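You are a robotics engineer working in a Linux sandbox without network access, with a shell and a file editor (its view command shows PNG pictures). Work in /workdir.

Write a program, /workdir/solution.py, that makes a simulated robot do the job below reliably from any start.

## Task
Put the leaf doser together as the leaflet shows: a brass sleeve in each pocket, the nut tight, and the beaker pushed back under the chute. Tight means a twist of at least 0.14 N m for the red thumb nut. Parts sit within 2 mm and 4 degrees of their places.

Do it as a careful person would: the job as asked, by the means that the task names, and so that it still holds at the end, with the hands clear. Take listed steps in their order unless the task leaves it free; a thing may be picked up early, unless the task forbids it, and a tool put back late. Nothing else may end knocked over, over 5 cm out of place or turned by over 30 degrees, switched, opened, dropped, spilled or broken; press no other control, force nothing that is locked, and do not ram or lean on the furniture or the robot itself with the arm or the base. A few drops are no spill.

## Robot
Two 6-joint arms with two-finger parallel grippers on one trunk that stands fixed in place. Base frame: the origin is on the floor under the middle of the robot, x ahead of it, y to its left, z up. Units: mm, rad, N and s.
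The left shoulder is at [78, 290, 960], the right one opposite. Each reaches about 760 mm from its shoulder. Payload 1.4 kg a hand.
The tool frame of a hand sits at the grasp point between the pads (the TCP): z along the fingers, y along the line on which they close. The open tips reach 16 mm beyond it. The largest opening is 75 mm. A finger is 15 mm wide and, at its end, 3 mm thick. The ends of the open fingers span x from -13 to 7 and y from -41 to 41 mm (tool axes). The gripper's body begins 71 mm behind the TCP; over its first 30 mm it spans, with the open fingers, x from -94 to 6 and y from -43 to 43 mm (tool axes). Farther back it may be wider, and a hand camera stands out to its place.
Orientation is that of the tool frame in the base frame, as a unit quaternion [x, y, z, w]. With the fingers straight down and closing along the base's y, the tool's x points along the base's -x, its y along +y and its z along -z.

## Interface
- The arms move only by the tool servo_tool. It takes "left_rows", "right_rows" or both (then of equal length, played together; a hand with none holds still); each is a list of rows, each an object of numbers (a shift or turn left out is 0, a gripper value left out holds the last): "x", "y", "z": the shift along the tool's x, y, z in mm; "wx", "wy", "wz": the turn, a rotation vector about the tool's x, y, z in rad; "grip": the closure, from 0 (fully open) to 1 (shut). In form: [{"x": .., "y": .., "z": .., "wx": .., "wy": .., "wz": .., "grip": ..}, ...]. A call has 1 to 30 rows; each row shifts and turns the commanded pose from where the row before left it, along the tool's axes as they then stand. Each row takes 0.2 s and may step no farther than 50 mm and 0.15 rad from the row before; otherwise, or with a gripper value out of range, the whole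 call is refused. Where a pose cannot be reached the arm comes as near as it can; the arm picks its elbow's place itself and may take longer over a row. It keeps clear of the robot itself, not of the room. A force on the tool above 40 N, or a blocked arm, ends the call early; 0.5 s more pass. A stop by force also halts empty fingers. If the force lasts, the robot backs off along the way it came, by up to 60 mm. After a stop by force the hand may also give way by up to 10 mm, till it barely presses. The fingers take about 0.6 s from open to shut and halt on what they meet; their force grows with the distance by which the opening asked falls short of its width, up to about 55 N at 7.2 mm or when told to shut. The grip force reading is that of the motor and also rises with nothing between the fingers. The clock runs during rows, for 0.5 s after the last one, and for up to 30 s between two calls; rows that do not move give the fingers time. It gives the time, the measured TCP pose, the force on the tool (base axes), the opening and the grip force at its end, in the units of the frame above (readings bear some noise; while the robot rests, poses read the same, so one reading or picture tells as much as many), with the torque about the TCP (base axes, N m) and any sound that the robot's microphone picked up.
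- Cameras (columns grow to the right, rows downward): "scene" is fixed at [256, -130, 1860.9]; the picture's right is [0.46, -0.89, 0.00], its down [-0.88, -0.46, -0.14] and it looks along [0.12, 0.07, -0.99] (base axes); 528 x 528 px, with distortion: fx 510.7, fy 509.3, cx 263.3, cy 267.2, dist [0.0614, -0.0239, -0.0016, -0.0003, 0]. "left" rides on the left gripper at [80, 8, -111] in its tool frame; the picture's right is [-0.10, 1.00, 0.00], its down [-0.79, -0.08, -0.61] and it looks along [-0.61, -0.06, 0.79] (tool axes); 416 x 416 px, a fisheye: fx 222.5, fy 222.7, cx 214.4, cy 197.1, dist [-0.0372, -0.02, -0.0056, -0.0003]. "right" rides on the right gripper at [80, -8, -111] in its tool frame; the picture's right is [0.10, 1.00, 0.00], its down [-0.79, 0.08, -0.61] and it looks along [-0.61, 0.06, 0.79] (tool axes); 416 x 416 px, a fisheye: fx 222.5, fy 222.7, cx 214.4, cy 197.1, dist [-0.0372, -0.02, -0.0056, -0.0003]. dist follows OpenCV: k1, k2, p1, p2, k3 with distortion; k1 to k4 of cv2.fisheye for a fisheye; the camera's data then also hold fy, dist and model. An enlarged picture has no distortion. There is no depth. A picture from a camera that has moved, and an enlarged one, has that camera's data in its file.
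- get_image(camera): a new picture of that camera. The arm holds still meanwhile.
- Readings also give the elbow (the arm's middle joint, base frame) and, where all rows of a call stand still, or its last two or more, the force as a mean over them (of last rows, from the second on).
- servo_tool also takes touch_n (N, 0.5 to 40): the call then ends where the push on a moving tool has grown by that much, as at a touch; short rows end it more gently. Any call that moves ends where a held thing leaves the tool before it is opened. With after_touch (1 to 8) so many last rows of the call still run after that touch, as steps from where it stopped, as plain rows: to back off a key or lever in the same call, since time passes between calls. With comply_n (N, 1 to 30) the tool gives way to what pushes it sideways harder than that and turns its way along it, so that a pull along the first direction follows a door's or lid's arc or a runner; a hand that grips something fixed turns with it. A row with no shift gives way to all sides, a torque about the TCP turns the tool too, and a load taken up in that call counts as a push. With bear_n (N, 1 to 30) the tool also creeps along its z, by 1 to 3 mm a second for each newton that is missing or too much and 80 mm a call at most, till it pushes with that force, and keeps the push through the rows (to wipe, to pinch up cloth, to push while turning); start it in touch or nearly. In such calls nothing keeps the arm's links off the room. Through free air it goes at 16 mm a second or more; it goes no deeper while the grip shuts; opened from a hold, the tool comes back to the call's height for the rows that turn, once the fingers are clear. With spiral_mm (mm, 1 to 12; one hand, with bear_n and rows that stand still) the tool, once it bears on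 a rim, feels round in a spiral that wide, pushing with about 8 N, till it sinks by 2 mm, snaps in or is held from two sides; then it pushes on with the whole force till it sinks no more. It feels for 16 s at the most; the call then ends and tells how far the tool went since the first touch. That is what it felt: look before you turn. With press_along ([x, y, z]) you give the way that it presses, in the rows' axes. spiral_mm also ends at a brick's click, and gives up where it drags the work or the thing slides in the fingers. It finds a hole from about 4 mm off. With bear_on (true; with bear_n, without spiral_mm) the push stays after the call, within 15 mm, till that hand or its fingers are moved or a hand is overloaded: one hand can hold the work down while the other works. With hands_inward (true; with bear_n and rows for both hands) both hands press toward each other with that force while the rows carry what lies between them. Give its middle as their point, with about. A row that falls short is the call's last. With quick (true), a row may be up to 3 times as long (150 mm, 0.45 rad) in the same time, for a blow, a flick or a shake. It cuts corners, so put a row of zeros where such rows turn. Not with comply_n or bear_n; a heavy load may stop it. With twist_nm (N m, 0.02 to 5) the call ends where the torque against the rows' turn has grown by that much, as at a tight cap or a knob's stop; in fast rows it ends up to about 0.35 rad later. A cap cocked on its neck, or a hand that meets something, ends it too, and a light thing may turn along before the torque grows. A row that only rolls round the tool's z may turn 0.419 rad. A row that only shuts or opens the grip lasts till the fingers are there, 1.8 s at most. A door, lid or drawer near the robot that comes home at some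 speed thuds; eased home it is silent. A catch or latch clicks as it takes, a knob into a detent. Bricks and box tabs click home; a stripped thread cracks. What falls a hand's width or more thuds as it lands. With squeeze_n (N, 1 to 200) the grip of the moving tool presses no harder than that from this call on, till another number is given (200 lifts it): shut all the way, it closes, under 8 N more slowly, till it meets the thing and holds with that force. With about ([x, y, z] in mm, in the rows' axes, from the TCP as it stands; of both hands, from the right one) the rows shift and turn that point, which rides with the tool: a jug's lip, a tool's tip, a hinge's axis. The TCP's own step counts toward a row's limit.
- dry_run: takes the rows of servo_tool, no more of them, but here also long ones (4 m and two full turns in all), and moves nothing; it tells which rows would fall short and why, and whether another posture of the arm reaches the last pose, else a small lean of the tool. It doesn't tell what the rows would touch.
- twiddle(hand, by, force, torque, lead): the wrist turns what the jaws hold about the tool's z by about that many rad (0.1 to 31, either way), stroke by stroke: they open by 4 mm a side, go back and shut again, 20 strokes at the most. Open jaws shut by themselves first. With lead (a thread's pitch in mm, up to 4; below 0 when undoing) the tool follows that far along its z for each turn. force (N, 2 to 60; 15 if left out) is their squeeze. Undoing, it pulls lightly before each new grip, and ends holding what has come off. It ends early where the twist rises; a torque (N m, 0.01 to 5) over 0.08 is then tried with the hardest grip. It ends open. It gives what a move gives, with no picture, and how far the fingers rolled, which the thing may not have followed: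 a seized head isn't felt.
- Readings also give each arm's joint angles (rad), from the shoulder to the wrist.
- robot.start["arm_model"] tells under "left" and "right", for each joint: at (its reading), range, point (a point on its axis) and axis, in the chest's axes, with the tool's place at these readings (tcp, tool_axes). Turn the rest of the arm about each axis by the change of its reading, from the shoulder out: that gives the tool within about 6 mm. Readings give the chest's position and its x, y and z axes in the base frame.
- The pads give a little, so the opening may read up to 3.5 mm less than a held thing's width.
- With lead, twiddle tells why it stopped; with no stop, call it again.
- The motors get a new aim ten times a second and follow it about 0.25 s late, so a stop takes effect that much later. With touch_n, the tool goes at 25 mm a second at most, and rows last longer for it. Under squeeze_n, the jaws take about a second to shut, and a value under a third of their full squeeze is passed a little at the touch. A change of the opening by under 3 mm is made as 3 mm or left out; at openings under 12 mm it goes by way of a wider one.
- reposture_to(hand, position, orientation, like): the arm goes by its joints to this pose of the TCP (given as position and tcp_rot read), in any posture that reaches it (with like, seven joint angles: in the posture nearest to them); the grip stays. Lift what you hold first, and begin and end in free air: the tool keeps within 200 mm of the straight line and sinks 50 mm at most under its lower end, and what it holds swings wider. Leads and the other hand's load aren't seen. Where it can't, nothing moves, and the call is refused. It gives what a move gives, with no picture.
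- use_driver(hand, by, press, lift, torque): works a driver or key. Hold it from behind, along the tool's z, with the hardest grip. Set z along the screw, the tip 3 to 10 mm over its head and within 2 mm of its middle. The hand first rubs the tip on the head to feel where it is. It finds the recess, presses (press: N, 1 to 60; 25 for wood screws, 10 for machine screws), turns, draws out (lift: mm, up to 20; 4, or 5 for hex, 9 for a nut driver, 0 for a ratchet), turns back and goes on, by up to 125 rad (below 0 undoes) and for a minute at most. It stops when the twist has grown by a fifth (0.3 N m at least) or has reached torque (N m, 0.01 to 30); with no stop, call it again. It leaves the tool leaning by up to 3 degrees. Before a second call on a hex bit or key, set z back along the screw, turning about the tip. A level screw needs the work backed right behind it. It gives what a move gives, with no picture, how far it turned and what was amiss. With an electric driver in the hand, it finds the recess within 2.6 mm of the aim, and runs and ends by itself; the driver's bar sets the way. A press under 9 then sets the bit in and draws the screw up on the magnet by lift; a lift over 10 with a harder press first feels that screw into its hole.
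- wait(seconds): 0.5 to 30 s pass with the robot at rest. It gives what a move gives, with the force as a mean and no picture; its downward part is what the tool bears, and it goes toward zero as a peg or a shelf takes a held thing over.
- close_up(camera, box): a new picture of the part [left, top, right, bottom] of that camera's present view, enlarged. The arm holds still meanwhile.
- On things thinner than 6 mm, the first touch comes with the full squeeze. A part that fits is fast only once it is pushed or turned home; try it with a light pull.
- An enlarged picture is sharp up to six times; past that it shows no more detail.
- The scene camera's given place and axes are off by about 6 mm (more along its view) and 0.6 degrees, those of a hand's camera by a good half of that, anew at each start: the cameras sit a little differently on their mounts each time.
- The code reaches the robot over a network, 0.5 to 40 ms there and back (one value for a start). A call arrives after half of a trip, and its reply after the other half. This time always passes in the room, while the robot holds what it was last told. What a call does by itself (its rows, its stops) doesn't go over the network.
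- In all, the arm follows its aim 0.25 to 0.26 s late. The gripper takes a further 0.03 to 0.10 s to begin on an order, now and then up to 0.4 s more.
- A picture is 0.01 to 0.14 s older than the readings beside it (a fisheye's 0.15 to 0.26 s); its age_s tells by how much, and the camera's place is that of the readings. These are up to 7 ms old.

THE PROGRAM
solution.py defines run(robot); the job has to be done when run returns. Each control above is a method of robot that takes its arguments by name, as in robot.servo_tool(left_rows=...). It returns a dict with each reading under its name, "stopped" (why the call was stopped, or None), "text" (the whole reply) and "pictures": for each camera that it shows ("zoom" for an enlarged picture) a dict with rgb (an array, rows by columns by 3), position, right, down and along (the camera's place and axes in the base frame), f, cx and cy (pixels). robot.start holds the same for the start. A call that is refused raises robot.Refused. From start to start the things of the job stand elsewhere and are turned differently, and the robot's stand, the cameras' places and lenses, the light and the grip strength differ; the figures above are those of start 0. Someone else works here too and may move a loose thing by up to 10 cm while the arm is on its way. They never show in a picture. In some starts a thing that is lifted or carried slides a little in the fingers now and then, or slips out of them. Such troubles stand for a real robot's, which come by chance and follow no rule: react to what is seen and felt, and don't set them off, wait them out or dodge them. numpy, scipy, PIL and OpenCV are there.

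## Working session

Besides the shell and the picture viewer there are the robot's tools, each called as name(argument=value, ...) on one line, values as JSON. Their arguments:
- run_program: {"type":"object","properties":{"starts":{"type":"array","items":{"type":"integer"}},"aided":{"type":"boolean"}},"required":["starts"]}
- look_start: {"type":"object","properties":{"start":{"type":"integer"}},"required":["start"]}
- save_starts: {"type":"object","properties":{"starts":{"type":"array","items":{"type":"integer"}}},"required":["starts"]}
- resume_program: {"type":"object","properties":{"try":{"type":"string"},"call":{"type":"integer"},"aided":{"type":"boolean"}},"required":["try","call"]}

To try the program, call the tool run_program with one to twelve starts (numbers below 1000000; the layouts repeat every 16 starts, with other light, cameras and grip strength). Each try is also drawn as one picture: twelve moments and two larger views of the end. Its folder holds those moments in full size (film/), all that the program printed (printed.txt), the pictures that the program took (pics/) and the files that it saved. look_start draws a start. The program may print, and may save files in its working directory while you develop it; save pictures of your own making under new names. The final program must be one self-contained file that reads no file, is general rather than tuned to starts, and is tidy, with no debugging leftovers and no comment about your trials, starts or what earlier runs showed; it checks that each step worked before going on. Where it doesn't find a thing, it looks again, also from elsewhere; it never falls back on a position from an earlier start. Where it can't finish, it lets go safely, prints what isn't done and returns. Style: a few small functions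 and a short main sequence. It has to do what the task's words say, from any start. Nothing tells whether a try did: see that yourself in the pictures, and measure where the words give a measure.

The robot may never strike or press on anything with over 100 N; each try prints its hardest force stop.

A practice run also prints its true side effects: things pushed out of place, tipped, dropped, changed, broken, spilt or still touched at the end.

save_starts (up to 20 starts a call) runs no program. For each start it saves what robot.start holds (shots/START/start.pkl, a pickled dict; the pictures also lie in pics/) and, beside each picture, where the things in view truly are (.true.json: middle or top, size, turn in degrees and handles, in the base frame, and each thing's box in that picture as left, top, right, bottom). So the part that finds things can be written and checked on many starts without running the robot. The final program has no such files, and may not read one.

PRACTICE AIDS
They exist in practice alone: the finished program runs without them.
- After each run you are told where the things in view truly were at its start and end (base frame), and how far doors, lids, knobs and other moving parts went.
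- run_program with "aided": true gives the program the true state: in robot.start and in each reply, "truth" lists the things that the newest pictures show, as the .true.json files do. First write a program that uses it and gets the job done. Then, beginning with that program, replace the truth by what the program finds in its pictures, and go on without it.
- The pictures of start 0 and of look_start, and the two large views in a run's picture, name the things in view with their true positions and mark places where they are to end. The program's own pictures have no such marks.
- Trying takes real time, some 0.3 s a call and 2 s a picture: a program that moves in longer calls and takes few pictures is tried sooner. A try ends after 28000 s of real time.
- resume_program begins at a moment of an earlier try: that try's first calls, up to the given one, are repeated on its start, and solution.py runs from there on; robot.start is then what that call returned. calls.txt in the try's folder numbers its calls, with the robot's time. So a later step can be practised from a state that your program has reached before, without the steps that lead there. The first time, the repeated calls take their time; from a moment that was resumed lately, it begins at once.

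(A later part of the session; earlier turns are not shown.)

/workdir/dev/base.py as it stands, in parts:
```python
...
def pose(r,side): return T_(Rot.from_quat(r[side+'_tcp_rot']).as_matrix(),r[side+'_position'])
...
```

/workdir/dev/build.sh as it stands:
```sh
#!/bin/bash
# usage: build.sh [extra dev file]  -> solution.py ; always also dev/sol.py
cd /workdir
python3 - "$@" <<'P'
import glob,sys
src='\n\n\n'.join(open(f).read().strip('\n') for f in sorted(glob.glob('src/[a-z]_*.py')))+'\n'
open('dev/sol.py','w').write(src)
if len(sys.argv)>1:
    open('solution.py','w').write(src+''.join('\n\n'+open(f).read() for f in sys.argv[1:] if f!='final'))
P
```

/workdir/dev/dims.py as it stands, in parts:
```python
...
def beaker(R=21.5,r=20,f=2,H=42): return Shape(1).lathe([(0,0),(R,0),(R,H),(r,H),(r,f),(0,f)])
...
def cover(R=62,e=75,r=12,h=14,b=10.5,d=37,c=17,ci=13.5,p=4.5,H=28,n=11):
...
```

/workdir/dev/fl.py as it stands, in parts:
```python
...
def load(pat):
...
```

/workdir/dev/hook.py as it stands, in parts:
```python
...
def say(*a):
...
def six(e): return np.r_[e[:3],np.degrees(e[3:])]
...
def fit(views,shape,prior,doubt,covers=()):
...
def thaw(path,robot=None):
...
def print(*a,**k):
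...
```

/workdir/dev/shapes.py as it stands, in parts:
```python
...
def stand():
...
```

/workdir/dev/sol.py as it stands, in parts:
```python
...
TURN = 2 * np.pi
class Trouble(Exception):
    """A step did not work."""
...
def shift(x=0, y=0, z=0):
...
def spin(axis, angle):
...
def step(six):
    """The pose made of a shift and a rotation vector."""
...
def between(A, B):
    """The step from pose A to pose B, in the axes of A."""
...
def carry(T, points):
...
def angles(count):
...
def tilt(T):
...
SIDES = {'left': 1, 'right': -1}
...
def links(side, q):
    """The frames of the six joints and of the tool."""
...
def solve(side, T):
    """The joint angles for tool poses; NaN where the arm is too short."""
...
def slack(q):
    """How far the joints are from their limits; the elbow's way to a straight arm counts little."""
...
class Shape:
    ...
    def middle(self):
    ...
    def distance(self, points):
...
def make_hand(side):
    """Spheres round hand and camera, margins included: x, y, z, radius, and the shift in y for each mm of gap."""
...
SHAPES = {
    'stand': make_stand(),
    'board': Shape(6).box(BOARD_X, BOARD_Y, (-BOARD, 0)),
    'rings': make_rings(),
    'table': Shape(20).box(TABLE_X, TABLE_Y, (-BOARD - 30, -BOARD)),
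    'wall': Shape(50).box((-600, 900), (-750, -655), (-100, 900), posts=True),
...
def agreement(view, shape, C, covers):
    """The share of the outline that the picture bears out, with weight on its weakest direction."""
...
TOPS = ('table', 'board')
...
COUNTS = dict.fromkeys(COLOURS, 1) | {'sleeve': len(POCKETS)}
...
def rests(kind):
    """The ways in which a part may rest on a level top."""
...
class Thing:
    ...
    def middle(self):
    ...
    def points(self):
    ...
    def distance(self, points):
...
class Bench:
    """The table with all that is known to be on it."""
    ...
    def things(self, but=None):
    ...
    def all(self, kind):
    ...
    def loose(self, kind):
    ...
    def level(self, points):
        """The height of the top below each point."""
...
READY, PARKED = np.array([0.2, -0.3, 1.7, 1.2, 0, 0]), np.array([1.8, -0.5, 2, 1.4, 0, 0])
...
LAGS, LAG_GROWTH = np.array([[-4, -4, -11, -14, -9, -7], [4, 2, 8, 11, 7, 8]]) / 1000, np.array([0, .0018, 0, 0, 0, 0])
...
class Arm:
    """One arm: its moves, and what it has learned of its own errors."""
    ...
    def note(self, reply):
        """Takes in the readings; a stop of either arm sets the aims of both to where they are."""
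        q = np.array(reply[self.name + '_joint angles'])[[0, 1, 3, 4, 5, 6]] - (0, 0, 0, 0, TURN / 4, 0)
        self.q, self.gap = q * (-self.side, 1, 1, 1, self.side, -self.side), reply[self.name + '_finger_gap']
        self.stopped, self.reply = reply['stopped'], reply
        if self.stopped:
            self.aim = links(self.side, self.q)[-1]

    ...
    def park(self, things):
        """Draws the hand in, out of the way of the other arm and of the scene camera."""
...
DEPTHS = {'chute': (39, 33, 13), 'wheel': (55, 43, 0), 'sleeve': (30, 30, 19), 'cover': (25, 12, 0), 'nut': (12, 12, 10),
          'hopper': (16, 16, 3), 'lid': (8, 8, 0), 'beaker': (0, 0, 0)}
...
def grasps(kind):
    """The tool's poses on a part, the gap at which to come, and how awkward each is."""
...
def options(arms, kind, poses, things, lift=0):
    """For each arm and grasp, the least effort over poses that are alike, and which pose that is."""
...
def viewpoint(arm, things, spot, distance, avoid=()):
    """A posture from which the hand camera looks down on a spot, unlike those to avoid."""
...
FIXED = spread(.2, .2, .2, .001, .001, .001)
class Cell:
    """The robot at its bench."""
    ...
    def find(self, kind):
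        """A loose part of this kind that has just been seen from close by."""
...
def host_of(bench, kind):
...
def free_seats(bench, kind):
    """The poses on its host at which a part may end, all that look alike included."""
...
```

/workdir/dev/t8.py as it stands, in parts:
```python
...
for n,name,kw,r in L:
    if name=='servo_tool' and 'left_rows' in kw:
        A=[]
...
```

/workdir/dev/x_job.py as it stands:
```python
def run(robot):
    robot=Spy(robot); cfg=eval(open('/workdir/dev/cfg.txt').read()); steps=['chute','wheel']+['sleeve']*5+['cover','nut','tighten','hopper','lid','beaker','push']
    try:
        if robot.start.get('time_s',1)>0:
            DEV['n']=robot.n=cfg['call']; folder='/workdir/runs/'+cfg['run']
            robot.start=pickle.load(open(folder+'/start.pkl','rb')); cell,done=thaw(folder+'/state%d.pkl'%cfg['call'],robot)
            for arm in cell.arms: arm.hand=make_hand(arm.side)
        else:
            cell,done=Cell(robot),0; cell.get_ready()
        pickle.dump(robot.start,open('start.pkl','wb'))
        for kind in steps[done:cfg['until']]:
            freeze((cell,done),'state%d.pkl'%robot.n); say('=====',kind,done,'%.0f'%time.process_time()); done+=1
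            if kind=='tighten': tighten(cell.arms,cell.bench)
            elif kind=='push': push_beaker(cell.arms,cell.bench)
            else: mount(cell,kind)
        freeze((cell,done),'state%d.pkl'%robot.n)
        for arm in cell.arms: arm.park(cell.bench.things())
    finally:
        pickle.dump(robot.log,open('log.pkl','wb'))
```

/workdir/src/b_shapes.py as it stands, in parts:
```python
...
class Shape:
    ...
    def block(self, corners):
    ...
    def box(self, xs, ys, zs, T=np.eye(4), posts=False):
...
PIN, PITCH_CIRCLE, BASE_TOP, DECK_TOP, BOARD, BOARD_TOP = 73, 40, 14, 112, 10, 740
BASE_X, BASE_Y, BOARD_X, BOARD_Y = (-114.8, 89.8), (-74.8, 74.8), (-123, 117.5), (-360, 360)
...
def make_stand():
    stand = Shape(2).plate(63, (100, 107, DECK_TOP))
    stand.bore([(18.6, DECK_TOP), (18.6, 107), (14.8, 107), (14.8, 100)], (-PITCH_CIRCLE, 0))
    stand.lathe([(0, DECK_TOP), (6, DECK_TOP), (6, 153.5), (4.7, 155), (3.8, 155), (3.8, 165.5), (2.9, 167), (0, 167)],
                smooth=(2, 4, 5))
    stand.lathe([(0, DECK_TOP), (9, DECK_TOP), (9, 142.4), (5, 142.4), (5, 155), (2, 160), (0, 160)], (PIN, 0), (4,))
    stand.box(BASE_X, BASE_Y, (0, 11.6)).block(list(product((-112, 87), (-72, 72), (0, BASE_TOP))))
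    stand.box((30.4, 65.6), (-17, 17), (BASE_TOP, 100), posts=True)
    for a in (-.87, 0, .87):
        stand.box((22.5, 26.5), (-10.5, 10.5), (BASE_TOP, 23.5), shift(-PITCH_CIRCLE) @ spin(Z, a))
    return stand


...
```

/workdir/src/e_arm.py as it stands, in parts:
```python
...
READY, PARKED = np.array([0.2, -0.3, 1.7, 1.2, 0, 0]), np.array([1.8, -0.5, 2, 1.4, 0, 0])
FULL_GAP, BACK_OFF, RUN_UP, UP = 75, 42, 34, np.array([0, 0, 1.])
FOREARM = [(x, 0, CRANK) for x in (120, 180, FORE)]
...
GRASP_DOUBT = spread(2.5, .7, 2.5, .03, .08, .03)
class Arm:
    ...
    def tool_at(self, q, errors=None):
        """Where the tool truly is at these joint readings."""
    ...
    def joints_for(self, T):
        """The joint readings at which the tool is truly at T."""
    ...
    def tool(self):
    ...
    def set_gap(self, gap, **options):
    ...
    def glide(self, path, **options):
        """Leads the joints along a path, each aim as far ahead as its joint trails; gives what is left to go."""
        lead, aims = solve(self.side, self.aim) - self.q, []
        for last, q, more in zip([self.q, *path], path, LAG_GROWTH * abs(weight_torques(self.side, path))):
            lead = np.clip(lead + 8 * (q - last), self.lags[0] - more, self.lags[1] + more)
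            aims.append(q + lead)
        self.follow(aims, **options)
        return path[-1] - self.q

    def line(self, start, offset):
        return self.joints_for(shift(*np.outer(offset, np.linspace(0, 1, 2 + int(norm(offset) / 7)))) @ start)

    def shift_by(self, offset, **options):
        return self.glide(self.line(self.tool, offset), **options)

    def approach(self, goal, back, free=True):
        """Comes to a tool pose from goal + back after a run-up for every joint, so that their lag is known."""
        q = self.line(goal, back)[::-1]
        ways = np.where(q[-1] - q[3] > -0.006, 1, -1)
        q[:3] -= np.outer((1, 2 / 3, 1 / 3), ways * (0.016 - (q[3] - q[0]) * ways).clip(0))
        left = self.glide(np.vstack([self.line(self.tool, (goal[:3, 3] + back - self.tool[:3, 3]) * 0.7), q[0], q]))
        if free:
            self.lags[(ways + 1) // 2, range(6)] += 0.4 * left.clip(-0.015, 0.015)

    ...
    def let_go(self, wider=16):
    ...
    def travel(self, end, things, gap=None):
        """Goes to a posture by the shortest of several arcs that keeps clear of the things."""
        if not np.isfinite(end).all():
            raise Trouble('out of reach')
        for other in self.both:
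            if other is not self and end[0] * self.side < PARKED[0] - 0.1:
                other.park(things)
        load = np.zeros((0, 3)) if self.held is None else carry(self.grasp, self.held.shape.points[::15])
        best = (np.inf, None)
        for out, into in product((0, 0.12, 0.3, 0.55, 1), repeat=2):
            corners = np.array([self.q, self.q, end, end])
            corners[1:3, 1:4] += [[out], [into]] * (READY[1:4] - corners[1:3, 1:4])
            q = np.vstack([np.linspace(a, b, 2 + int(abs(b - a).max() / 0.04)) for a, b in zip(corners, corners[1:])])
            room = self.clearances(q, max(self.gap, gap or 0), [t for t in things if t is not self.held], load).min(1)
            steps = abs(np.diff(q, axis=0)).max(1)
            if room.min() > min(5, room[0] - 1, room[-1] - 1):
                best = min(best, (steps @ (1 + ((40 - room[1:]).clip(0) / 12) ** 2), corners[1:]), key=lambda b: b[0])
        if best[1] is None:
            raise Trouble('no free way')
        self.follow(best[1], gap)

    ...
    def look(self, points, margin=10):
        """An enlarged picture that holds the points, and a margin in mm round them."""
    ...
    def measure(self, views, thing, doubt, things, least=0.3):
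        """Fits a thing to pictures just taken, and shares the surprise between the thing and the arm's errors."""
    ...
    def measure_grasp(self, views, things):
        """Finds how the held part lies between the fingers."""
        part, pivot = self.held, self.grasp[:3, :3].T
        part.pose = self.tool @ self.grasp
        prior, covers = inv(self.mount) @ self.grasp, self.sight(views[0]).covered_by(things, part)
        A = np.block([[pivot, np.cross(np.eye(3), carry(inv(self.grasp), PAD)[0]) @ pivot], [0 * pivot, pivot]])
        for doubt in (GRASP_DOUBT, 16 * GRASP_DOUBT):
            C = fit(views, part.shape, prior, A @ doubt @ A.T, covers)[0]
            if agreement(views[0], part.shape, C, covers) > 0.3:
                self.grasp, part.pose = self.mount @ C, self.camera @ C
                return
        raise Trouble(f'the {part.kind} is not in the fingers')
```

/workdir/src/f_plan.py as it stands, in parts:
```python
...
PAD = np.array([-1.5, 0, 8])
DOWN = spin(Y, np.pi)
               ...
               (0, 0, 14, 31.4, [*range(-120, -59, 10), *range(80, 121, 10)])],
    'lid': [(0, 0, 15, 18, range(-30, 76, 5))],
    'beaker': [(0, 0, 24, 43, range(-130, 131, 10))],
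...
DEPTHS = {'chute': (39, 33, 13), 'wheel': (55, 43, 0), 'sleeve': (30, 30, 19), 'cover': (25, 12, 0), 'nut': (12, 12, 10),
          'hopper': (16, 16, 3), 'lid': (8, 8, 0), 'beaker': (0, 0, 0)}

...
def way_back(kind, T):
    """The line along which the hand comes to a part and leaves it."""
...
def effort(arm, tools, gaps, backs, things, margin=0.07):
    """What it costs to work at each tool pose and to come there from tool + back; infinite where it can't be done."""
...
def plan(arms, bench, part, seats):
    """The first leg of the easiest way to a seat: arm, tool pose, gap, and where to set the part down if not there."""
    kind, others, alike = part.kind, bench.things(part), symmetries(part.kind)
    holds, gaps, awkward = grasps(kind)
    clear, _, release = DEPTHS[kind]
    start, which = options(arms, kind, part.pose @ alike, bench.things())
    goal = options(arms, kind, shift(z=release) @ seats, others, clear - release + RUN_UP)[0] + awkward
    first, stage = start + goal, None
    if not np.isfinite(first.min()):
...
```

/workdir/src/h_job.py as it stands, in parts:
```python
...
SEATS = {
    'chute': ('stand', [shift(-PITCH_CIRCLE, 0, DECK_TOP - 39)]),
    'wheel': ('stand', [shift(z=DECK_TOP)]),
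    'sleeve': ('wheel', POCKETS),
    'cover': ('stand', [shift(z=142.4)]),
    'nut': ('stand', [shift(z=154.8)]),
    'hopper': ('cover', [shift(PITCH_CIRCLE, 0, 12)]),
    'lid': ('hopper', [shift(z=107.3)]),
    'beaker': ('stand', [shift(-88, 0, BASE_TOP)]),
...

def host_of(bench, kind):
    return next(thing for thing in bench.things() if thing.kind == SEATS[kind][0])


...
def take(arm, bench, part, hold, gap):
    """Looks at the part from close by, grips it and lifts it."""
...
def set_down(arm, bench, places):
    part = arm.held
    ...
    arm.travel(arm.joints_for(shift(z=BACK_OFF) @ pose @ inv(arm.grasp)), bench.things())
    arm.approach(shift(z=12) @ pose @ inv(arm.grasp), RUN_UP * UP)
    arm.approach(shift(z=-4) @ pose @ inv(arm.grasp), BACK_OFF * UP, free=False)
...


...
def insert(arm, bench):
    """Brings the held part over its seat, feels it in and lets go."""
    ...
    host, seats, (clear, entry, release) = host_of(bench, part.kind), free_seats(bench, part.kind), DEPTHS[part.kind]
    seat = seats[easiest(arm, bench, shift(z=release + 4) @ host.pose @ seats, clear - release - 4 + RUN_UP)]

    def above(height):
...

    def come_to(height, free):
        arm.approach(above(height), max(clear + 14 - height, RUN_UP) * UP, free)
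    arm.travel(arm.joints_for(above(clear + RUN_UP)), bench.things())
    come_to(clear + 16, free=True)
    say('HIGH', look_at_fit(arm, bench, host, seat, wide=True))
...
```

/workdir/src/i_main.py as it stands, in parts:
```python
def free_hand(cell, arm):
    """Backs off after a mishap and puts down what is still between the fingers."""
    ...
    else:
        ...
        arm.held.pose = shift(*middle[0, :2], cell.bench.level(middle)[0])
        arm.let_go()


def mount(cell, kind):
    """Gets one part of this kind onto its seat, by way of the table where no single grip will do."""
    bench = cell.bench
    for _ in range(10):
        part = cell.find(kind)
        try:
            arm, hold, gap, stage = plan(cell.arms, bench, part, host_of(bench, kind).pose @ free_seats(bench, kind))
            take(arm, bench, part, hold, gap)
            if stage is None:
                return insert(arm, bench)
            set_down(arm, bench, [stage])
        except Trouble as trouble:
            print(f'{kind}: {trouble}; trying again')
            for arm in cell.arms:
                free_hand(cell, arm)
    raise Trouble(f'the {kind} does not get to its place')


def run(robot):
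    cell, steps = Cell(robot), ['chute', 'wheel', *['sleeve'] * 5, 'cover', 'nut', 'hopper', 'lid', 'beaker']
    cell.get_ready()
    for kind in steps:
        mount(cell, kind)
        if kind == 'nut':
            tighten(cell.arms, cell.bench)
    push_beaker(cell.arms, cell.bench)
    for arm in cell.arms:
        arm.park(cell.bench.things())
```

View /workdir/pics/a.png

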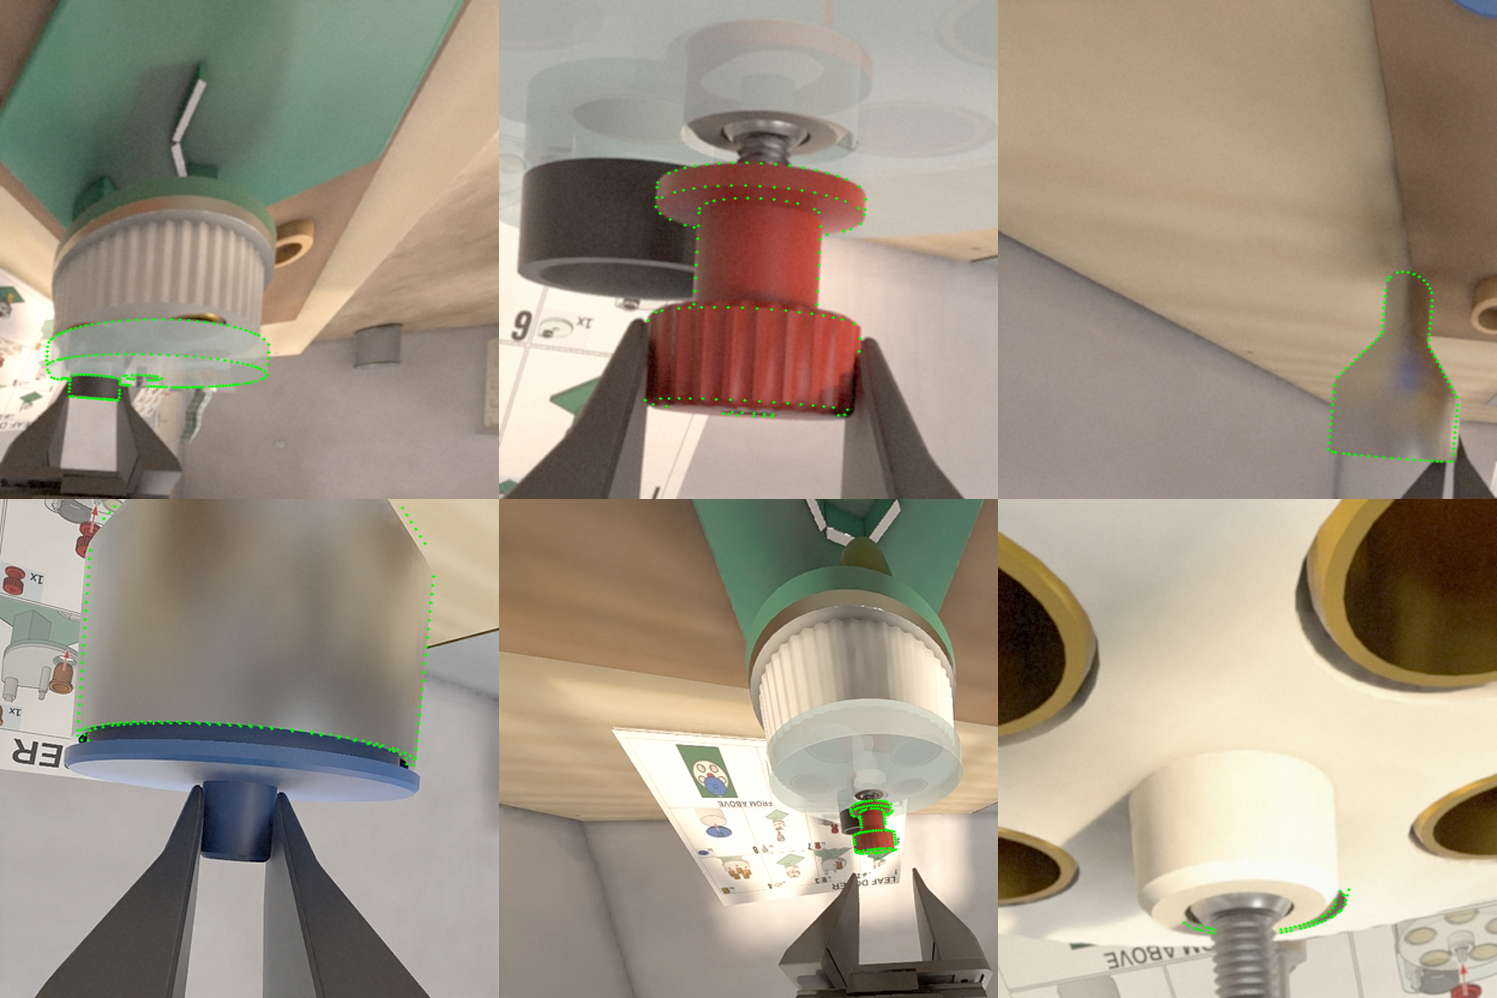

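```bash
cd /workdir && export OMP_NUM_THREADS=1 && cat > dev/feas.py <<'P'
exec(open('/workdir/dev/sol.py').read()); exec(open('/workdir/dev/hook.py').read())
cell,done=thaw('runs/023_start13/state542.pkl'); arms=cell.arms
for a in arms: a.errors*=0; a.hand=make_hand(a.side)
order=['chute','wheel','sleeve','cover','nut','hopper','lid','beaker']
for x0,y0 in ((455,-60),(455,90),(505,-10),(555,-10),(555,-60),(605,-60)):
    B=Bench(shift(x0+12.5,y0,740)); B.fixtures.append(Thing('leaflet',B.pose@shift(230,0,-10))); out=[]
    for kind in order:
        seats=host_of(B,kind).pose@free_seats(B,kind); clear,_,release=DEPTHS[kind]; holds,gaps,awk=grasps(kind)
        c=options(arms,kind,shift(z=release)@seats,B.things(),clear-release+41)[0]
        pit=np.degrees(np.arccos(-holds[:,2,2])).round().astype(int)
        out.append('%s '%kind+'/'.join('%d-%d(%.1f)'%(pit[np.isfinite(r)].min(),pit[np.isfinite(r)].max(),r.min()) if np.isfinite(r).any() else 'x' for r in c))
        t=Thing(kind,seats[0]); t.mounted=True; B.parts.append(t)
    print(x0,y0,*out,sep='  ')
P
python3 dev/feas.py
```

```text
455  -60  chute 20-80(0.4)/0-80(0.3)  wheel 36-60(0.2)/18-60(0.1)  sleeve 20-90(0.4)/0-90(0.3)  cover 36-60(0.2)/24-60(0.1)  nut 30-90(0.1)/20-90(0.1)  hopper 48-90(0.2)/30-90(0.1)  lid 50-75(0.3)/40-75(0.2)  beaker 10-80(0.2)/10-80(0.2)
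455  90  chute 0-80(0.3)/30-80(0.4)  wheel 18-60(0.1)/36-60(0.2)  sleeve 0-90(0.3)/20-90(0.4)  cover 24-60(0.1)/42-60(0.3)  nut 10-90(0.1)/40-90(0.1)  hopper 30-90(0.1)/54-90(0.3)  lid 35-75(0.1)/55-75(0.3)  beaker 10-80(0.2)/10-90(0.2)
505  -10  chute 20-80(0.4)/20-80(0.4)  wheel 36-60(0.2)/36-60(0.2)  sleeve 20-90(0.3)/20-90(0.3)  cover 42-60(0.2)/36-60(0.2)  nut 40-90(0.1)/30-90(0.1)  hopper 48-90(0.2)/48-90(0.2)  lid 55-75(0.3)/50-75(0.2)  beaker 10-90(0.2)/10-80(0.2)
555  -10  chute 30-80(0.4)/30-80(0.4)  wheel 42-60(0.2)/42-60(0.2)  sleeve 30-90(0.4)/30-90(0.3)  cover 48-60(0.3)/48-60(0.3)  nut 40-100(0.1)/40-100(0.1)  hopper 60-90(0.5)/54-90(0.4)  lid 60-75(0.3)/60-75(0.3)  beaker 10-90(0.1)/10-90(0.1)
555  -60  chute 40-80(0.5)/30-80(0.4)  wheel 48-60(0.3)/36-60(0.2)  sleeve 40-90(0.4)/20-90(0.3)  cover 54-60(0.5)/42-60(0.2)  nut 50-100(0.2)/40-90(0.1)  hopper 80-90(0.8)/54-90(0.3)  lid 65-75(0.5)/55-75(0.3)  beaker 20-90(0.2)/10-90(0.1)
605  -60  chute 50-80(0.5)/40-80(0.4)  wheel 60-60(0.6)/48-60(0.2)  sleeve 50-90(0.5)/40-90(0.4)  cover x/54-60(0.4)  nut 60-100(0.2)/50-100(0.1)  hopper 80-90(1.0)/60-90(0.7)  lid 75-75(1.0)/65-75(0.4)  beaker 40-90(0.2)/10-90(0.1)
```

```bash
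cd /workdir && export OMP_NUM_THREADS=1 && python3 - <<'P'
p='src/e_arm.py'; s=open(p).read()
s=s.replace("FULL_GAP, BACK_OFF, RUN_UP, UP = 75, 42, 34, np.array([0, 0, 1.])","FULL_GAP, BACK_OFF, UP = 75, 42, np.array([0, 0, 1.])")
s=s.replace('''    def line(self, start, offset):
        return self.joints_for(shift(*np.outer(offset, np.linspace(0, 1, 2 + int(norm(offset) / 7)))) @ start)
''','''    def line(self, start, offset):
        """Postures along a straight line, as far as the arm reaches."""
        q = self.joints_for(shift(*np.outer(offset, np.linspace(0, 1, 5 + int(norm(offset) / 12)))) @ start)
        return q[np.logical_and.accumulate(slack(q) > 0)]
''')
s=s.replace('''        q = self.line(goal, back)[::-1]
        ways''','''        q = self.line(goal, back)[::-1]
        if len(q) < 4:
            raise Trouble('out of reach')
        ways''')
s=s.replace('''        lead, aims = solve(self.side, self.aim) - self.q, []
''','''        if not len(path):
            raise Trouble('out of reach')
        lead, aims = solve(self.side, self.aim) - self.q, []
''')
s=s.replace('''            if room.min() > min(5, room[0] - 1, room[-1] - 1):
                best = min(best, (steps @ (1 + ((40 - room[1:]).clip(0) / 12) ** 2), corners[1:]), key=lambda b: b[0])''','''            tight = min(8, room[0], room[-1]) - room.min()
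            if tight < 1 or room.min() > 0:
                cost = steps @ (1 + ((40 - room[1:]).clip(0) / 12) ** 2) + 5 * tight
                best = min(best, (cost, corners[1:]), key=lambda pair: pair[0])''')
a=s.index("        for doubt in (GRASP_DOUBT, 16"); 
s=s[:a]+'''        fits = []
        for doubt in (GRASP_DOUBT, 9 * GRASP_DOUBT):
            C = fit(views, part.shape, prior, A @ doubt @ A.T, covers)[0]
            fits.append((agreement(views[0], part.shape, C, covers) - 0.03 * len(fits), C))
            if fits[-1][0] > 0.42:
                break
        score, C = max(fits, key=lambda pair: pair[0])
        if score < 0.25 or self.gap < 1.5:
            raise Trouble(f'the {part.kind} is not in the fingers')
        self.grasp, part.pose = self.mount @ C, self.camera @ C
'''
open(p,'w').write(s)

p='src/f_plan.py'; s=open(p).read()
s=s.replace("'lid': [(0, 0, 15, 18,","'lid': [(0, 0, 14, 18,").replace("'lid': (8, 8, 0), 'beaker': (0, 0, 0)}","'lid': (7, 7, 0), 'beaker': (8, 8, 0)}")
s=s.replace("clear - release + RUN_UP","clear - release + BACK_OFF")
open(p,'w').write(s)

p='src/h_job.py'; s=open(p).read()
s=s.replace("shift(z=107.3)","shift(z=107.9)")
s=s.replace("arm.approach(shift(z=12) @ pose @ inv(arm.grasp), RUN_UP * UP)","arm.approach(shift(z=10) @ pose @ inv(arm.grasp), (BACK_OFF - 10) * UP)")
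s=s.replace("clear - release - 4 + RUN_UP","clear - release - 4 + BACK_OFF").replace("max(clear + 14 - height, RUN_UP) * UP","min(clear + BACK_OFF - height, BACK_OFF) * UP").replace("above(clear + RUN_UP)","above(clear + BACK_OFF)").replace("come_to(clear + 16","come_to(clear + 14")
a=s.index("    arm.let_go()\n    part.pose, part.mounted")
s=s[:a]+'''    arm.let_go()
    part.pose, part.mounted = host.pose @ seat, True
    arm.shift_by(way_back(part.kind, arm.tool))


def misplacement(arm, bench, part, tolerance):
    """Where a part that has been let go is, seen from where it should be; looks from more sides while that is off."""
    host, seat, postures, found = host_of(bench, part.kind), part.pose, [arm.q], None
    for count in range(4):
        if count:
            postures.append(viewpoint(arm, bench.things(), part.middle, 220, postures))
            arm.travel(postures[-1], bench.things(), FULL_GAP)
        views, seen = [arm.look(part.points, 35)], Thing(part.kind, seat)
        arm.measure(views, Thing(host.kind, host.pose), FIXED, bench.things(host))
        if arm.measure(views, seen, seen.doubt(2, 5, .03, .03), bench.things(part)):
            found = inv(seat) @ seen.pose
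            say('END', six(between(seat, seen.pose)))
            if norm(carry(found, part.shape.middle) - part.shape.middle) < tolerance and tilt(found) < 0.06:
                return np.eye(4)
    return found


def nut_height(arm, bench, guess):
    """How far the nut still is above its seat."""
    (nut,), (cover,) = bench.all('nut'), bench.all('cover')
    views, seat = [arm.look(np.vstack([cover.points, nut.points]), 5)], bench.pose @ SEATS['nut'][1][0]
    arm.measure(views, Thing('cover', cover.pose), FIXED, bench.things(cover))
    nut.pose = shift(z=guess) @ seat
    if not arm.measure(views, nut, nut.doubt(.3, 2, .01, .01), bench.things(), 0.25):
        raise Trouble('the nut is not on its stud')
    return nut.pose[Z, 3] - seat[Z, 3]


def tighten(arms, bench):
    """Turns the nut down stroke by stroke, until it is seated and has twice resisted a firm twist."""
    (nut,), holds, seat, yaws = bench.all('nut'), grasps('nut')[0], bench.pose @ SEATS['nut'][1][0], -angles(36)
    tools = (seat @ shift(z=-7) @ spin(Z, yaws) @ holds[:, None]).reshape(-1, 4, 4)
    costs = np.array([effort(arm, tools, 46, 14 * UP, bench.things(nut)) for arm in arms]).reshape(2, -1, 36)
    a, g, k = np.unravel_index(sum(np.roll(costs, -i, 2) for i in range(8)).argmin(), costs.shape)
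    arm, height, resisted = arms[a], 7, 0

    def stroke(rows):
        return arm.joints_for(shift(z=height - 3.5) @ seat @ spin(Z, yaws[k] - np.linspace(0, 1.22, rows)) @ holds[g])
    arm.travel(arm.line(arm.tool_at(stroke(2)[0]), 30 * UP)[-1], bench.things(), 46)
    height = nut_height(arm, bench, height)
    arm.approach(arm.tool_at(stroke(2)[0]), 30 * UP, free=False)
    for count in range(60):
        firm = height < 0.7
        arm.set_gap(0, squeeze_n=200 if firm else 30)
        arm.glide(stroke(27 if firm else 10), twist_nm=TWIST)
        resisted += firm and 'torque' in (arm.stopped or '')
        arm.set_gap(46)
        arm.glide(stroke(10)[norm(stroke(10) - arm.q, axis=1).argmin()::-1])
        height = nut_height(arm, bench, height - 0.2) if count % 4 == 0 or height < 1.5 else height - 0.24
        say('NUT', count, '%.1f' % height, resisted, carry(inv(nut.pose) @ arm.tool, PAD)[0])
        if resisted >= 2 and height < 0.7:
            return arm.shift_by(BACK_OFF * UP)
    raise Trouble('the nut does not get tight')


def push_beaker(arms, bench):
    """Pushes the beaker along the base with the fingertips until it stands in its stop."""
    (beaker,), home = bench.all('beaker'), bench.pose @ shift(-PITCH_CIRCLE, 0, BASE_TOP)
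    pushes = home @ spin(Z, np.linspace(-.3, .3, 7)) @ shift(-20, 0, 20)
    pushes = (pushes[:, None] @ spin(Y, -np.radians(range(50, 76, 5))) @ DOWN @ shift(5, 0, -14.3)).reshape(-1, 4, 4)
    ways = np.cross(pushes[:, :3, Y], UP)
    for _ in range(4):
        left = home[:3, 3] - beaker.pose[:3, 3]
        backs = -(norm(left) + 14) * ways
        costs = np.array([effort(arm, pushes, 16, backs, bench.things(beaker)) for arm in arms])
        a, k = np.unravel_index((costs + 0.02 * norm(np.cross(ways, left), axis=1)).argmin(), costs.shape)
        say('push', a, k, costs.min())
        arm, start = arms[a], shift(*backs[k]) @ pushes[k]
        arm.travel(arm.joints_for(shift(*backs[k] / 9 + 20 * UP) @ start), bench.things(), 16)
        arm.measure([arm.look(beaker.points, 50)], bench.stand, FIXED, bench.things())
        arm.approach(start, 20 * (UP - ways[k]))
        arm.shift_by(pushes[k][:3, 3] - arm.tool[:3, 3] + 8 * ways[k])
        say('pushed', (arm.tool - pushes[k])[:3, 3], arm.reply[arm.name + '_contact_force'])
        arm.shift_by(15 * UP - 60 * ways[k])
        beaker.pose = home
        found = misplacement(arm, bench, beaker, 1.8)
        if found is None:
            break
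        if np.allclose(found, np.eye(4)):
            return
        beaker.pose = home @ found
    raise Trouble('the beaker does not reach its stop')
'''
s=s.replace("""

def host_of""","""TWIST = 0.2


def host_of""",1)
open(p,'w').write(s)

p='src/i_main.py'; s=open(p).read()
a=s.index("def mount"); b=s.index("def run")
s=s[:a]+'''def mount(cell, kind):
    """Gets one part of this kind onto its seat, by way of the table where no single grip will do."""
    bench, part = cell.bench, None
    for _ in range(12):
        part = part or cell.find(kind)
        try:
            arm, hold, gap, stage = plan(cell.arms, bench, part, host_of(bench, kind).pose @ free_seats(bench, kind))
            take(arm, bench, part, hold, gap)
            if stage is not None:
                set_down(arm, bench, [stage])
                part = None
                continue
            insert(arm, bench)
            found = misplacement(arm, bench, part, {'nut': 9, 'beaker': 8}.get(kind, 2.5))
            if found is not None and np.allclose(found, np.eye(4)):
                return
            print(f'the {kind} is not seated; trying again')
            part.mounted = False
            if found is None:
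                part = None
            else:
                part.pose = part.pose @ found
        except Trouble as trouble:
            print(f'{kind}: {trouble}; trying again')
            part = None
            for arm in cell.arms:
                free_hand(cell, arm)
    raise Trouble(f'the {kind} does not get to its place')


'''+s[b:]
open(p,'w').write(s)
P
dev/build.sh dev/hook.py dev/x_job.py; ls runs/023_start0/*.pkl runs/023_start13/state* runs/023_start3/state* | tr '\n' ' ' | sed 's#runs/##g'; grep '=====' runs/023_start0/log.txt | tail -2
```

```text
023_start0/log.pkl 023_start0/start.pkl 023_start0/state116.pkl 023_start0/state136.pkl 023_start0/state157.pkl 023_start0/state179.pkl 023_start0/state207.pkl 023_start0/state226.pkl 023_start0/state36.pkl 023_start0/state56.pkl 023_start0/state76.pkl 023_start0/state95.pkl 023_start13/state100.pkl 023_start13/state119.pkl 023_start13/state139.pkl 023_start13/state159.pkl 023_start13/state178.pkl 023_start13/state211.pkl 023_start13/state230.pkl 023_start13/state37.pkl 023_start13/state472.pkl 023_start13/state497.pkl 023_start13/state516.pkl 023_start13/state542.pkl 023_start13/state57.pkl 023_start13/state77.pkl 023_start3/state117.pkl 023_start3/state138.pkl 023_start3/state159.pkl 023_start3/state187.pkl 023_start3/state211.pkl 023_start3/state232.pkl 023_start3/state35.pkl 023_start3/state421.pkl 023_start3/state459.pkl 023_start3/state56.pkl 023_start3/state77.pkl 023_start3/state97.pkl 207 ===== nut 8 129
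226 ===== tighten 9 140
```

```bash
cd /workdir && echo "dict(until=99,run='023_start13',call=542)" > dev/cfg.txt && python3 - <<'P'
p='dev/x_job.py'; s=open(p).read()
s=s.replace("            for arm in cell.arms: arm.hand=make_hand(arm.side)\n","            for arm in cell.arms: arm.hand=make_hand(arm.side)\n            for p in cell.bench.all('beaker'):\n                if p.mounted: p.pose[2,3]=754\n")
open(p,'w').write(s)
P
dev/build.sh dev/hook.py dev/x_job.py
```

```text
(no output)
```

resume_program(try="023_start13", call=542)

```text
start 13: the program ran to its end; ended at 1286 s after 8 calls; force stops 0; side effects: none; picture: runs/024_start13/film.png
truly, at the start (base frame, mm): copper chute middle [440.0, 125.0, 759.0], turned -90.0 degrees; dosing wheel middle [571.0, 169.0, 761.0], turned 72.0 degrees; brass dosing sleeve middle [443.0, 176.0, 755.0], turned 17.0 degrees; brass dosing sleeve middle [436.0, 401.0, 745.0], turned -5.0 degrees; brass dosing sleeve middle [421.0, 339.0, 755.0], turned -40.0 degrees; brass dosing sleeve middle [566.0, 372.0, 745.0], turned 24.0 degrees; brass dosing sleeve middle [507.0, 386.0, 745.0], turned -9.0 degrees; wheel cover middle [547.0, -182.0, 754.0], turned -98.0 degrees; steel hopper middle [597.0, -344.0, 797.0], turned 0.0 degrees; hopper lid middle [443.0, -310.0, 754.0], turned -90.0 degrees; catch beaker middle [421.0, -210.0, 761.0], turned -90.0 degrees; red thumb nut middle [402.0, -149.0, 756.0], turned 37.0 degrees
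truly, at the end (base frame, mm): copper chute middle [478.0, -10.0, 832.0], turned -50.0 degrees; dosing wheel middle [518.0, -10.0, 873.0], turned 54.0 degrees; brass dosing sleeve middle [485.0, -33.0, 867.0], turned 33.0 degrees; brass dosing sleeve middle [530.0, 28.0, 867.0], turned -90.0 degrees; brass dosing sleeve middle [558.0, -10.0, 867.0], turned -6.0 degrees; brass dosing sleeve middle [530.0, -48.0, 867.0], turned -101.0 degrees; wheel cover middle [530.0, -9.0, 896.0], turned -92.0 degrees; steel hopper middle [558.0, -10.0, 952.0], turned 41.0 degrees; hopper lid middle [559.0, -9.0, 1017.0], turned -80.0 degrees; catch beaker middle [479.0, -10.0, 775.0], turned -128.0 degrees; red thumb nut middle [517.0, -10.0, 911.0], turned 76.0 degrees
```

```bash
cd /workdir; cat runs/024_start13/log.txt | cut -c1-200; python3 dev/fm.py 024_start13 542 600 370
```

```text
542 ===== push 13 2
542 push 1 20 0.4032971969186391
544   fit r stand 0.31 [-1.3 -3.3 -2.2 -0.5  0.2 -0.2] sd [1.1 1.7 1.7 0.3 0.2 0.3] -> [0.7 0.9 0.3 0.2 0.2 0.3]
545   app [ 0.8  0.2 -1.8] q [ 0.4  9.5 -5.2 -4.9 -4.8 -1.9] F [-1.9, -1.0, 0.6]
546 pushed [-2.7 -0.8 -8.4] [-7.1, -2.1, 3.8]
548   fit r stand 0.40 [ 1.1  0.6  2.   0.2 -0.2 -0.1] sd [1.4 2.  1.9 0.4 0.3 0.3] -> [0.9 0.6 0.4 0.2 0.2 0.2]
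548   fit r beaker 0.52 [-0.1 -1.9 -0.5 -1.  -0.   0. ] sd [2.3 2.2 5.  1.7 1.7 1.7] -> [1.6 0.2 0.5 0.7 1.6 1.7]
548 END [-0.  -1.7 -0.5 -1.  -0.  -0. ]
3
```

View /workdir/pics/a.png

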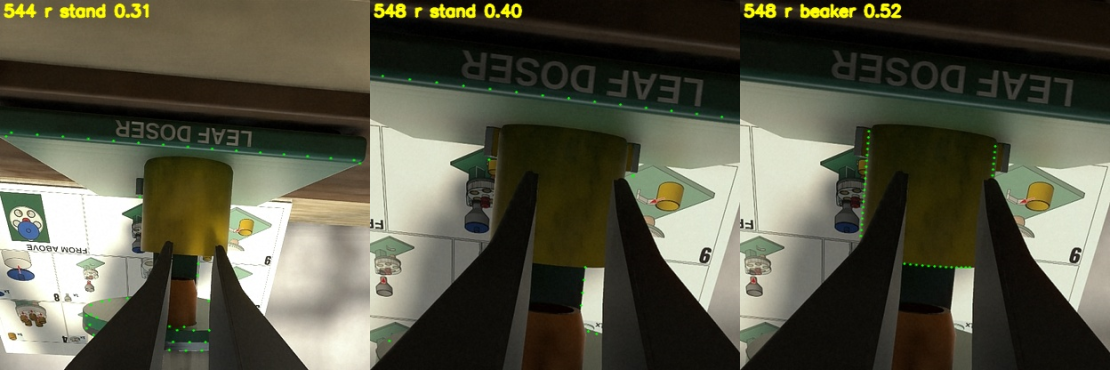

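```bash
cd /workdir && export OMP_NUM_THREADS=1 && python3 - <<'P'
p='src/b_shapes.py'; s=open(p).read()
s=s.replace("stand.box(BASE_X, BASE_Y, (0, 11.6)).block(list(product((-112, 87), (-72, 72), (0, BASE_TOP))))\n    stand.box(","stand.box(BASE_X, BASE_Y, (0, BASE_TOP - 2.2)).box(")
open(p,'w').write(s)
P
dev/build.sh; python3 - <<'P'
import json,glob
for n in range(16):
    T={}
    for f in glob.glob(f'/workdir/shots/{n}/pics/000_*.true.json'):
        for t in json.load(open(f))['things']: T[(t['name'],tuple(t['centre']))]=t
    print(n,len(T),[(t['name'].split()[-1],t['centre'],t['yaw'],t['tilt'],t['foot_top_z'][0]) for t in T.values() if t['tilt']>2 and 'leaf' not in t['name']])
P
```

```text
0 14 [('sleeve', [603.0, 239.0, 749.0], 157.0, 23, 728.0)]
1 14 [('sleeve', [311.0, 253.0, 744.0], -95.0, 90, 723.0), ('hopper', [478.0, -370.0, 765.0], 109.0, 78, 707.0), ('lid', [382.0, -326.0, 753.0], 100.0, 16, 727.0), ('beaker', [330.0, -176.0, 757.0], 128.0, 20, 727.0)]
2 14 [('sleeve', [434.0, 484.0, 744.0], 178.0, 90, 726.0), ('hopper', [533.0, -324.0, 762.0], 9.0, 72, 691.0), ('lid', [336.0, -261.0, 752.0], -132.0, 14, 724.0), ('beaker', [334.0, -92.0, 758.0], 52.0, 26, 726.0)]
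3 14 [('wheel', [692.0, 158.0, 760.0], 177.0, 9, 730.0)]
4 14 [('sleeve', [356.0, 310.0, 744.0], -81.0, 90, 726.0), ('sleeve', [668.0, 410.0, 744.0], 118.0, 90, 726.0), ('lid', [399.0, -328.0, 753.0], -28.0, 15, 725.0)]
5 12 [('sleeve', [412.0, 76.0, 744.0], -93.0, 90, 726.0), ('sleeve', [721.0, 269.0, 744.0], -84.0, 90, 726.0), ('lid', [478.0, -425.0, 753.0], 120.0, 16, 724.0), ('beaker', [434.0, -287.0, 758.0], 27.0, 26, 727.0)]
6 14 [('beaker', [383.0, -156.0, 758.0], 143.0, 25, 726.0), ('nut', [355.0, -77.0, 745.0], 87.0, 91, 726.0)]
7 14 [('chute', [350.0, 50.0, 744.0], 82.0, 92, 721.0), ('sleeve', [355.0, 161.0, 745.0], 86.0, 91, 726.0), ('nut', [351.0, -154.0, 745.0], 86.0, 91, 726.0)]
8 14 [('sleeve', [311.0, 136.0, 744.0], -92.0, 90, 726.0), ('sleeve', [428.0, 329.0, 745.0], -2.0, 90, 728.0), ('lid', [341.0, -407.0, 754.0], 64.0, 17, 724.0)]
9 12 [('chute', [356.0, 135.0, 744.0], -89.0, 90, 722.0), ('sleeve', [542.0, 340.0, 744.0], 4.0, 90, 726.0)]
10 12 [('nut', [764.0, -361.0, 745.0], -82.0, 90, 726.0)]
11 14 [('sleeve', [454.0, 433.0, 744.0], 175.0, 90, 726.0), ('sleeve', [664.0, 416.0, 745.0], 124.0, 90, 730.0), ('hopper', [689.0, -297.0, 762.0], -102.0, 72, 691.0), ('lid', [385.0, -254.0, 752.0], -116.0, 14, 725.0)]
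12 14 [('chute', [352.0, 333.0, 744.0], 82.0, 92, 721.0), ('hopper', [601.0, -374.0, 762.0], -103.0, 71, 701.0), ('lid', [390.0, -289.0, 754.0], 36.0, 17, 724.0)]
13 12 []
14 14 [('chute', [299.0, 140.0, 744.0], 91.0, 90, 718.0), ('sleeve', [492.0, 336.0, 745.0], 4.0, 90, 725.0)]
15 14 []
```

```bash
cd /workdir && export OMP_NUM_THREADS=1 && cat > dev/kin_sim.py <<'P'
# kinematic stand-in: kin_sim.py layouts... ; seed via SEED, disturbance via MOVE
import sys,os,json,glob,pickle,time
exec(open('/workdir/dev/sol.py').read())
np.set_printoptions(precision=1,suppress=True,linewidth=200)
def say(*a): pass
def six(e): return e
rng=np.random.default_rng(int(os.environ.get('SEED',0))); MOVE=float(os.environ.get('MOVE',0)); V=os.environ.get('V')
class Fake:
    def __init__(s,start):
        s.start=start; s.n=0; s.t=0; s.q={n:READY*(SIDES[n],1,1,1,1,1) for n in SIDES}; s.gap={n:75 for n in SIDES}; s.T={n:links(SIDES[n],s.q[n])[-1] for n in SIDES}
        s.start=start|s.reply(None)
    def reply(s,stop):
        r={'stopped':stop}
        for n,side in SIDES.items():
            q=s.q[n]*(-side,1,1,1,side,-side)+(0,0,0,0,TURN/4,0); r[n+'_joint angles']=[q[0],q[1],0,*q[2:]]; r[n+'_finger_gap']=s.gap[n]; r[n+'_contact_force']=0
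        return r
    def servo_tool(s,**k):
        n='left' if 'left_rows' in k else 'right'; s.n+=1; s.t+=.2*len(k[n+'_rows'])+.5
        for row in k[n+'_rows']:
            six=np.array([row[a] for a in ('x','y','z','wx','wy','wz')]); assert norm(six[:3])<=50 and norm(six[3:])<=.15,six
            s.T[n]=s.T[n]@step(six); q=solve(SIDES[n],s.T[n])
            if not slack(q)>-.02: print('   !! row out of range',q)
            else: s.q[n]=q
            if 'grip' in row: s.gap[n]=75*(1-row['grip']) if row['grip']<1 else s.width
        return s.reply('torque' if 'twist_nm' in k and k.get('twist_nm') and len(k[n+'_rows'])>25 else None)
LAGS*=0; LAG_GROWTH*=0
Arm.look=lambda s,*a:None
Arm.measure=lambda s,*a:True
def mg(s,v,t): s.held.pose=s.tool@s.grasp
Arm.measure_grasp=mg
Arm.sight=lambda s,v:None
Bench.update=lambda s,sight,target=None:[target] if target else []
Cell.survey=lambda s:None
_nh=nut_height
def nut_height(arm,bench,guess): return max(guess-3,0)
_plan=plan; LOG=[]
def plan(arms,bench,part,seats):
    arm,hold,gap,stage=r=_plan(arms,bench,part,seats); arm.robot.width=gap-22
    LOG.append('%s%s%.0f%s'%(part.kind[:2],arm.name[0].upper(),np.degrees(np.arctan2(hold[0,2],-hold[2,2])) if part.kind not in('cover','wheel') else np.degrees(np.arccos(-hold[2,2])),'' if stage is None else '>(%.0f,%.0f,t%.0f)'%(*stage[:2,3],np.degrees(tilt(stage))))); return r
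def world(n):
    T={}
    for f in glob.glob(f'/workdir/shots/{n}/pics/000_*.true.json'):
        for t in json.load(open(f))['things']: T[(t['name'],tuple(t['centre']))]=t
    x0,y0=[(455,-10),(455,40),(455,90),(555,-10),(505,40),(555,-60),(505,40),(505,-60),(455,-60),(505,-60),(605,-60),(505,40),(505,40),(505,-10),(455,-60),(505,-60)][n]
    B=Bench(shift(x0+12.5,y0,740)); B.fixtures.append(Thing('leaflet',B.pose@shift(230,0,-10)))
    for t in T.values():
        kind=t['name'].split()[-1]
        if kind not in COUNTS: continue
        yaw=np.radians(t['yaw']+90); c=np.array(t['centre']); S=SHAPES[kind]
        if t['tilt']<3: P=shift(*c)@spin(Z,yaw)@shift(*-S.middle)
        else:
            Ps=[shift(*c)@spin(Z,a)@spin(Y,np.radians(t['tilt']))@spin(Z,yaw-a)@shift(*-S.middle) for a in rng.permutation(angles(72))]
            def bad(P):
                p=carry(P,S.points); return round(abs((p[:,2]-B.level(p)).min())/1.5)
            P=min(Ps,key=bad)
        B.parts.append(Thing(kind,P))
    return B
def disturb(B,part,lie):
    for _ in range(200):
        T=rests(part.kind); T=T[rng.integers(len(T))] if lie else shift(-part.middle[0],-part.middle[1],-part.points[:,2].min())@part.pose if tilt(part.pose)<.05 or tilt(part.pose)>1.1 else T[0]
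        p=part.middle+np.r_[rng.uniform(-90,90,2),0]; new=Thing(part.kind,shift(*p[:2],B.level(p)[0])@T); P=new.points
        if len(set(B.level(P)))==1 and B.level(p)[0] in (730,740) and all(o.distance(P).min()>3 for o in B.things(part) if o.kind not in TOPS): part.pose=new.pose; return
for n in map(int,sys.argv[1:]):
    R=Fake(pickle.load(open(f'/workdir/shots/{n}/start.pkl','rb'))); s0=pickle.load(open(f'/workdir/shots/{n}/start.pkl','rb'))
    R2=type('R',(),{'start':s0}); cell=Cell(R); cell.bench=B=world(n); LOG.clear(); t=time.process_time()
    for a in cell.arms: a.mount=Arm(R2,a.name,[]).mount; a.park([])
    if MOVE:
        for p in B.parts: disturb(B,p,rng.random()<MOVE-1)
    for kind in ['chute','wheel']+['sleeve']*5+['cover','nut','hopper','lid','beaker']:
        try:
            mount(cell,kind)
            if kind=='nut': tighten(cell.arms,B)
            if kind=='beaker': push_beaker(cell.arms,B)
        except Trouble as e:
            p=(B.loose(kind) or B.all(kind))[0]; print('  FAIL',kind,e,(inv(B.pose)@p.pose)[:3,3],p.pose[:3,2]); p.pose=(host_of(B,kind).pose@free_seats(B,kind))[0] if not p.mounted else p.pose; p.mounted=True
            for a in cell.arms: a.held=None
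    for a in cell.arms: a.park(B.things())
    print(n,'calls',R.n,'cpu %.0f'%(time.process_time()-t),' '.join(LOG),flush=True)
P
(timeout 560 python3 dev/kin_sim.py 0 1 2 3 4 5 6 7 > /tmp/k1.txt 2>&1 & timeout 560 python3 dev/kin_sim.py 8 9 10 11 12 13 14 15 > /tmp/k2.txt 2>&1; wait); cat /tmp/k1.txt /tmp/k2.txt | uniq -c | cut -c4-330
```

```text
   1 0 calls 168 cpu 32 chL40 whL42 slL40 slL40 slL40 slL40 slL30 coR42 nuR40 hoR48 liR50 beR50
   1 1 calls 179 cpu 31 chL30 whL42 slL30 slL40 slL40 slL40 slL50 coR48 nuL40 hoR54 liR55 beR50
   1 2 calls 183 cpu 33 chL30 whL36 slL30 slL30 slL40 slL40 slL70 coR48 nuL40 hoR54 liL55 beL50
   1 3 calls 168 cpu 26 chL50 whL60 slL50 slL50 slL50 slL50 slL50 coR54 nuR50 hoR54 liR65 beR50
   1 4 calls 178 cpu 30 chL40 whL42 slL40 slL40 slL40 slL70 slL-50 coR48 nuL50 hoR54 liR60 beR50
  12 sleeve: no way to take the sleeve; trying again
   1   FAIL sleeve the sleeve does not get to its place [152.2 314.1   4. ] [0.1 1.  0. ]
   1 5 calls 177 cpu 94 chR50 whL54 slL50 slL50 slL50 slL60 coR48 nuR50 hoR54 liR60 beR50
   1 6 calls 177 cpu 35 chL40 whL48 slL40 slL40 slL40 slL40 slL50 coR48 nuL80 hoR54 liR60 beR50
   1 7 calls 171 cpu 26 chL60 whL48 slL40 slL50 slL50 slL50 slL60 coR48 nuR70 hoR48 liR55 beR50
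   1 8 calls 181 cpu 34 chR40 whL48 slL40 slL40 slL40 slR60 slL60 coR42 nuR40 hoR42 liR45 beR50
   1 9 calls 176 cpu 32 chR50 whL54 slL40 slL50 slL50 slL50 slL60 coR48 nuR40 hoR48 liR55 beR50
  12 nut: no way to take the nut; trying again
   1   FAIL nut the nut does not get to its place [ 131.5 -295.5    5. ] [ 0.9 -0.3  0. ]
  11 hopper: the hopper cannot be put there as it is held; trying again
   1   FAIL hopper the hopper does not get to its place [-109.5 -547.2    3.8] [0.8 0.5 0.3]
   1 10 calls 295 cpu 135 chR50 whL60 slL60 slL60 slL60 slL70 slL40>(495,350,t0) slL70 coR48>(545,-572,t0) coR54 hoR54>(517,-618,t71) hoR90 hoR90 hoR90 hoR90 hoR90 hoR90 hoR90 hoR90 hoR90 hoR90 hoR90 liR70 beR50
   1 11 calls 191 cpu 40 chL40 whL42 slL40 slL40 slL40 slL60 slL-50 coR42>(443,-420,t0) coR48 nuR50 hoR54 liL60 beR50
   1 looking: no free way
   1 12 calls 176 cpu 23 chL70 whL42 slL40 slL40 slL40 slL50 slL50 coR48 nuL50 hoR90 liR60 beR50
   1 13 calls 170 cpu 23 chL40 whL48 slL40 slL40 slL40 slL50 slL50 coR48 nuR50 hoR54 liR55 beR50
   1 14 calls 171 cpu 28 chL60 whL48 slL40 slL40 slR40 slL50 slL60 coR36 nuR40 hoR42 liR50 beR50
   1 15 calls 174 cpu 30 chR40 whL54 slL40 slL50 slL50 slL50 slL50 coR48 nuR40 hoR48 liR55 beR50
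```

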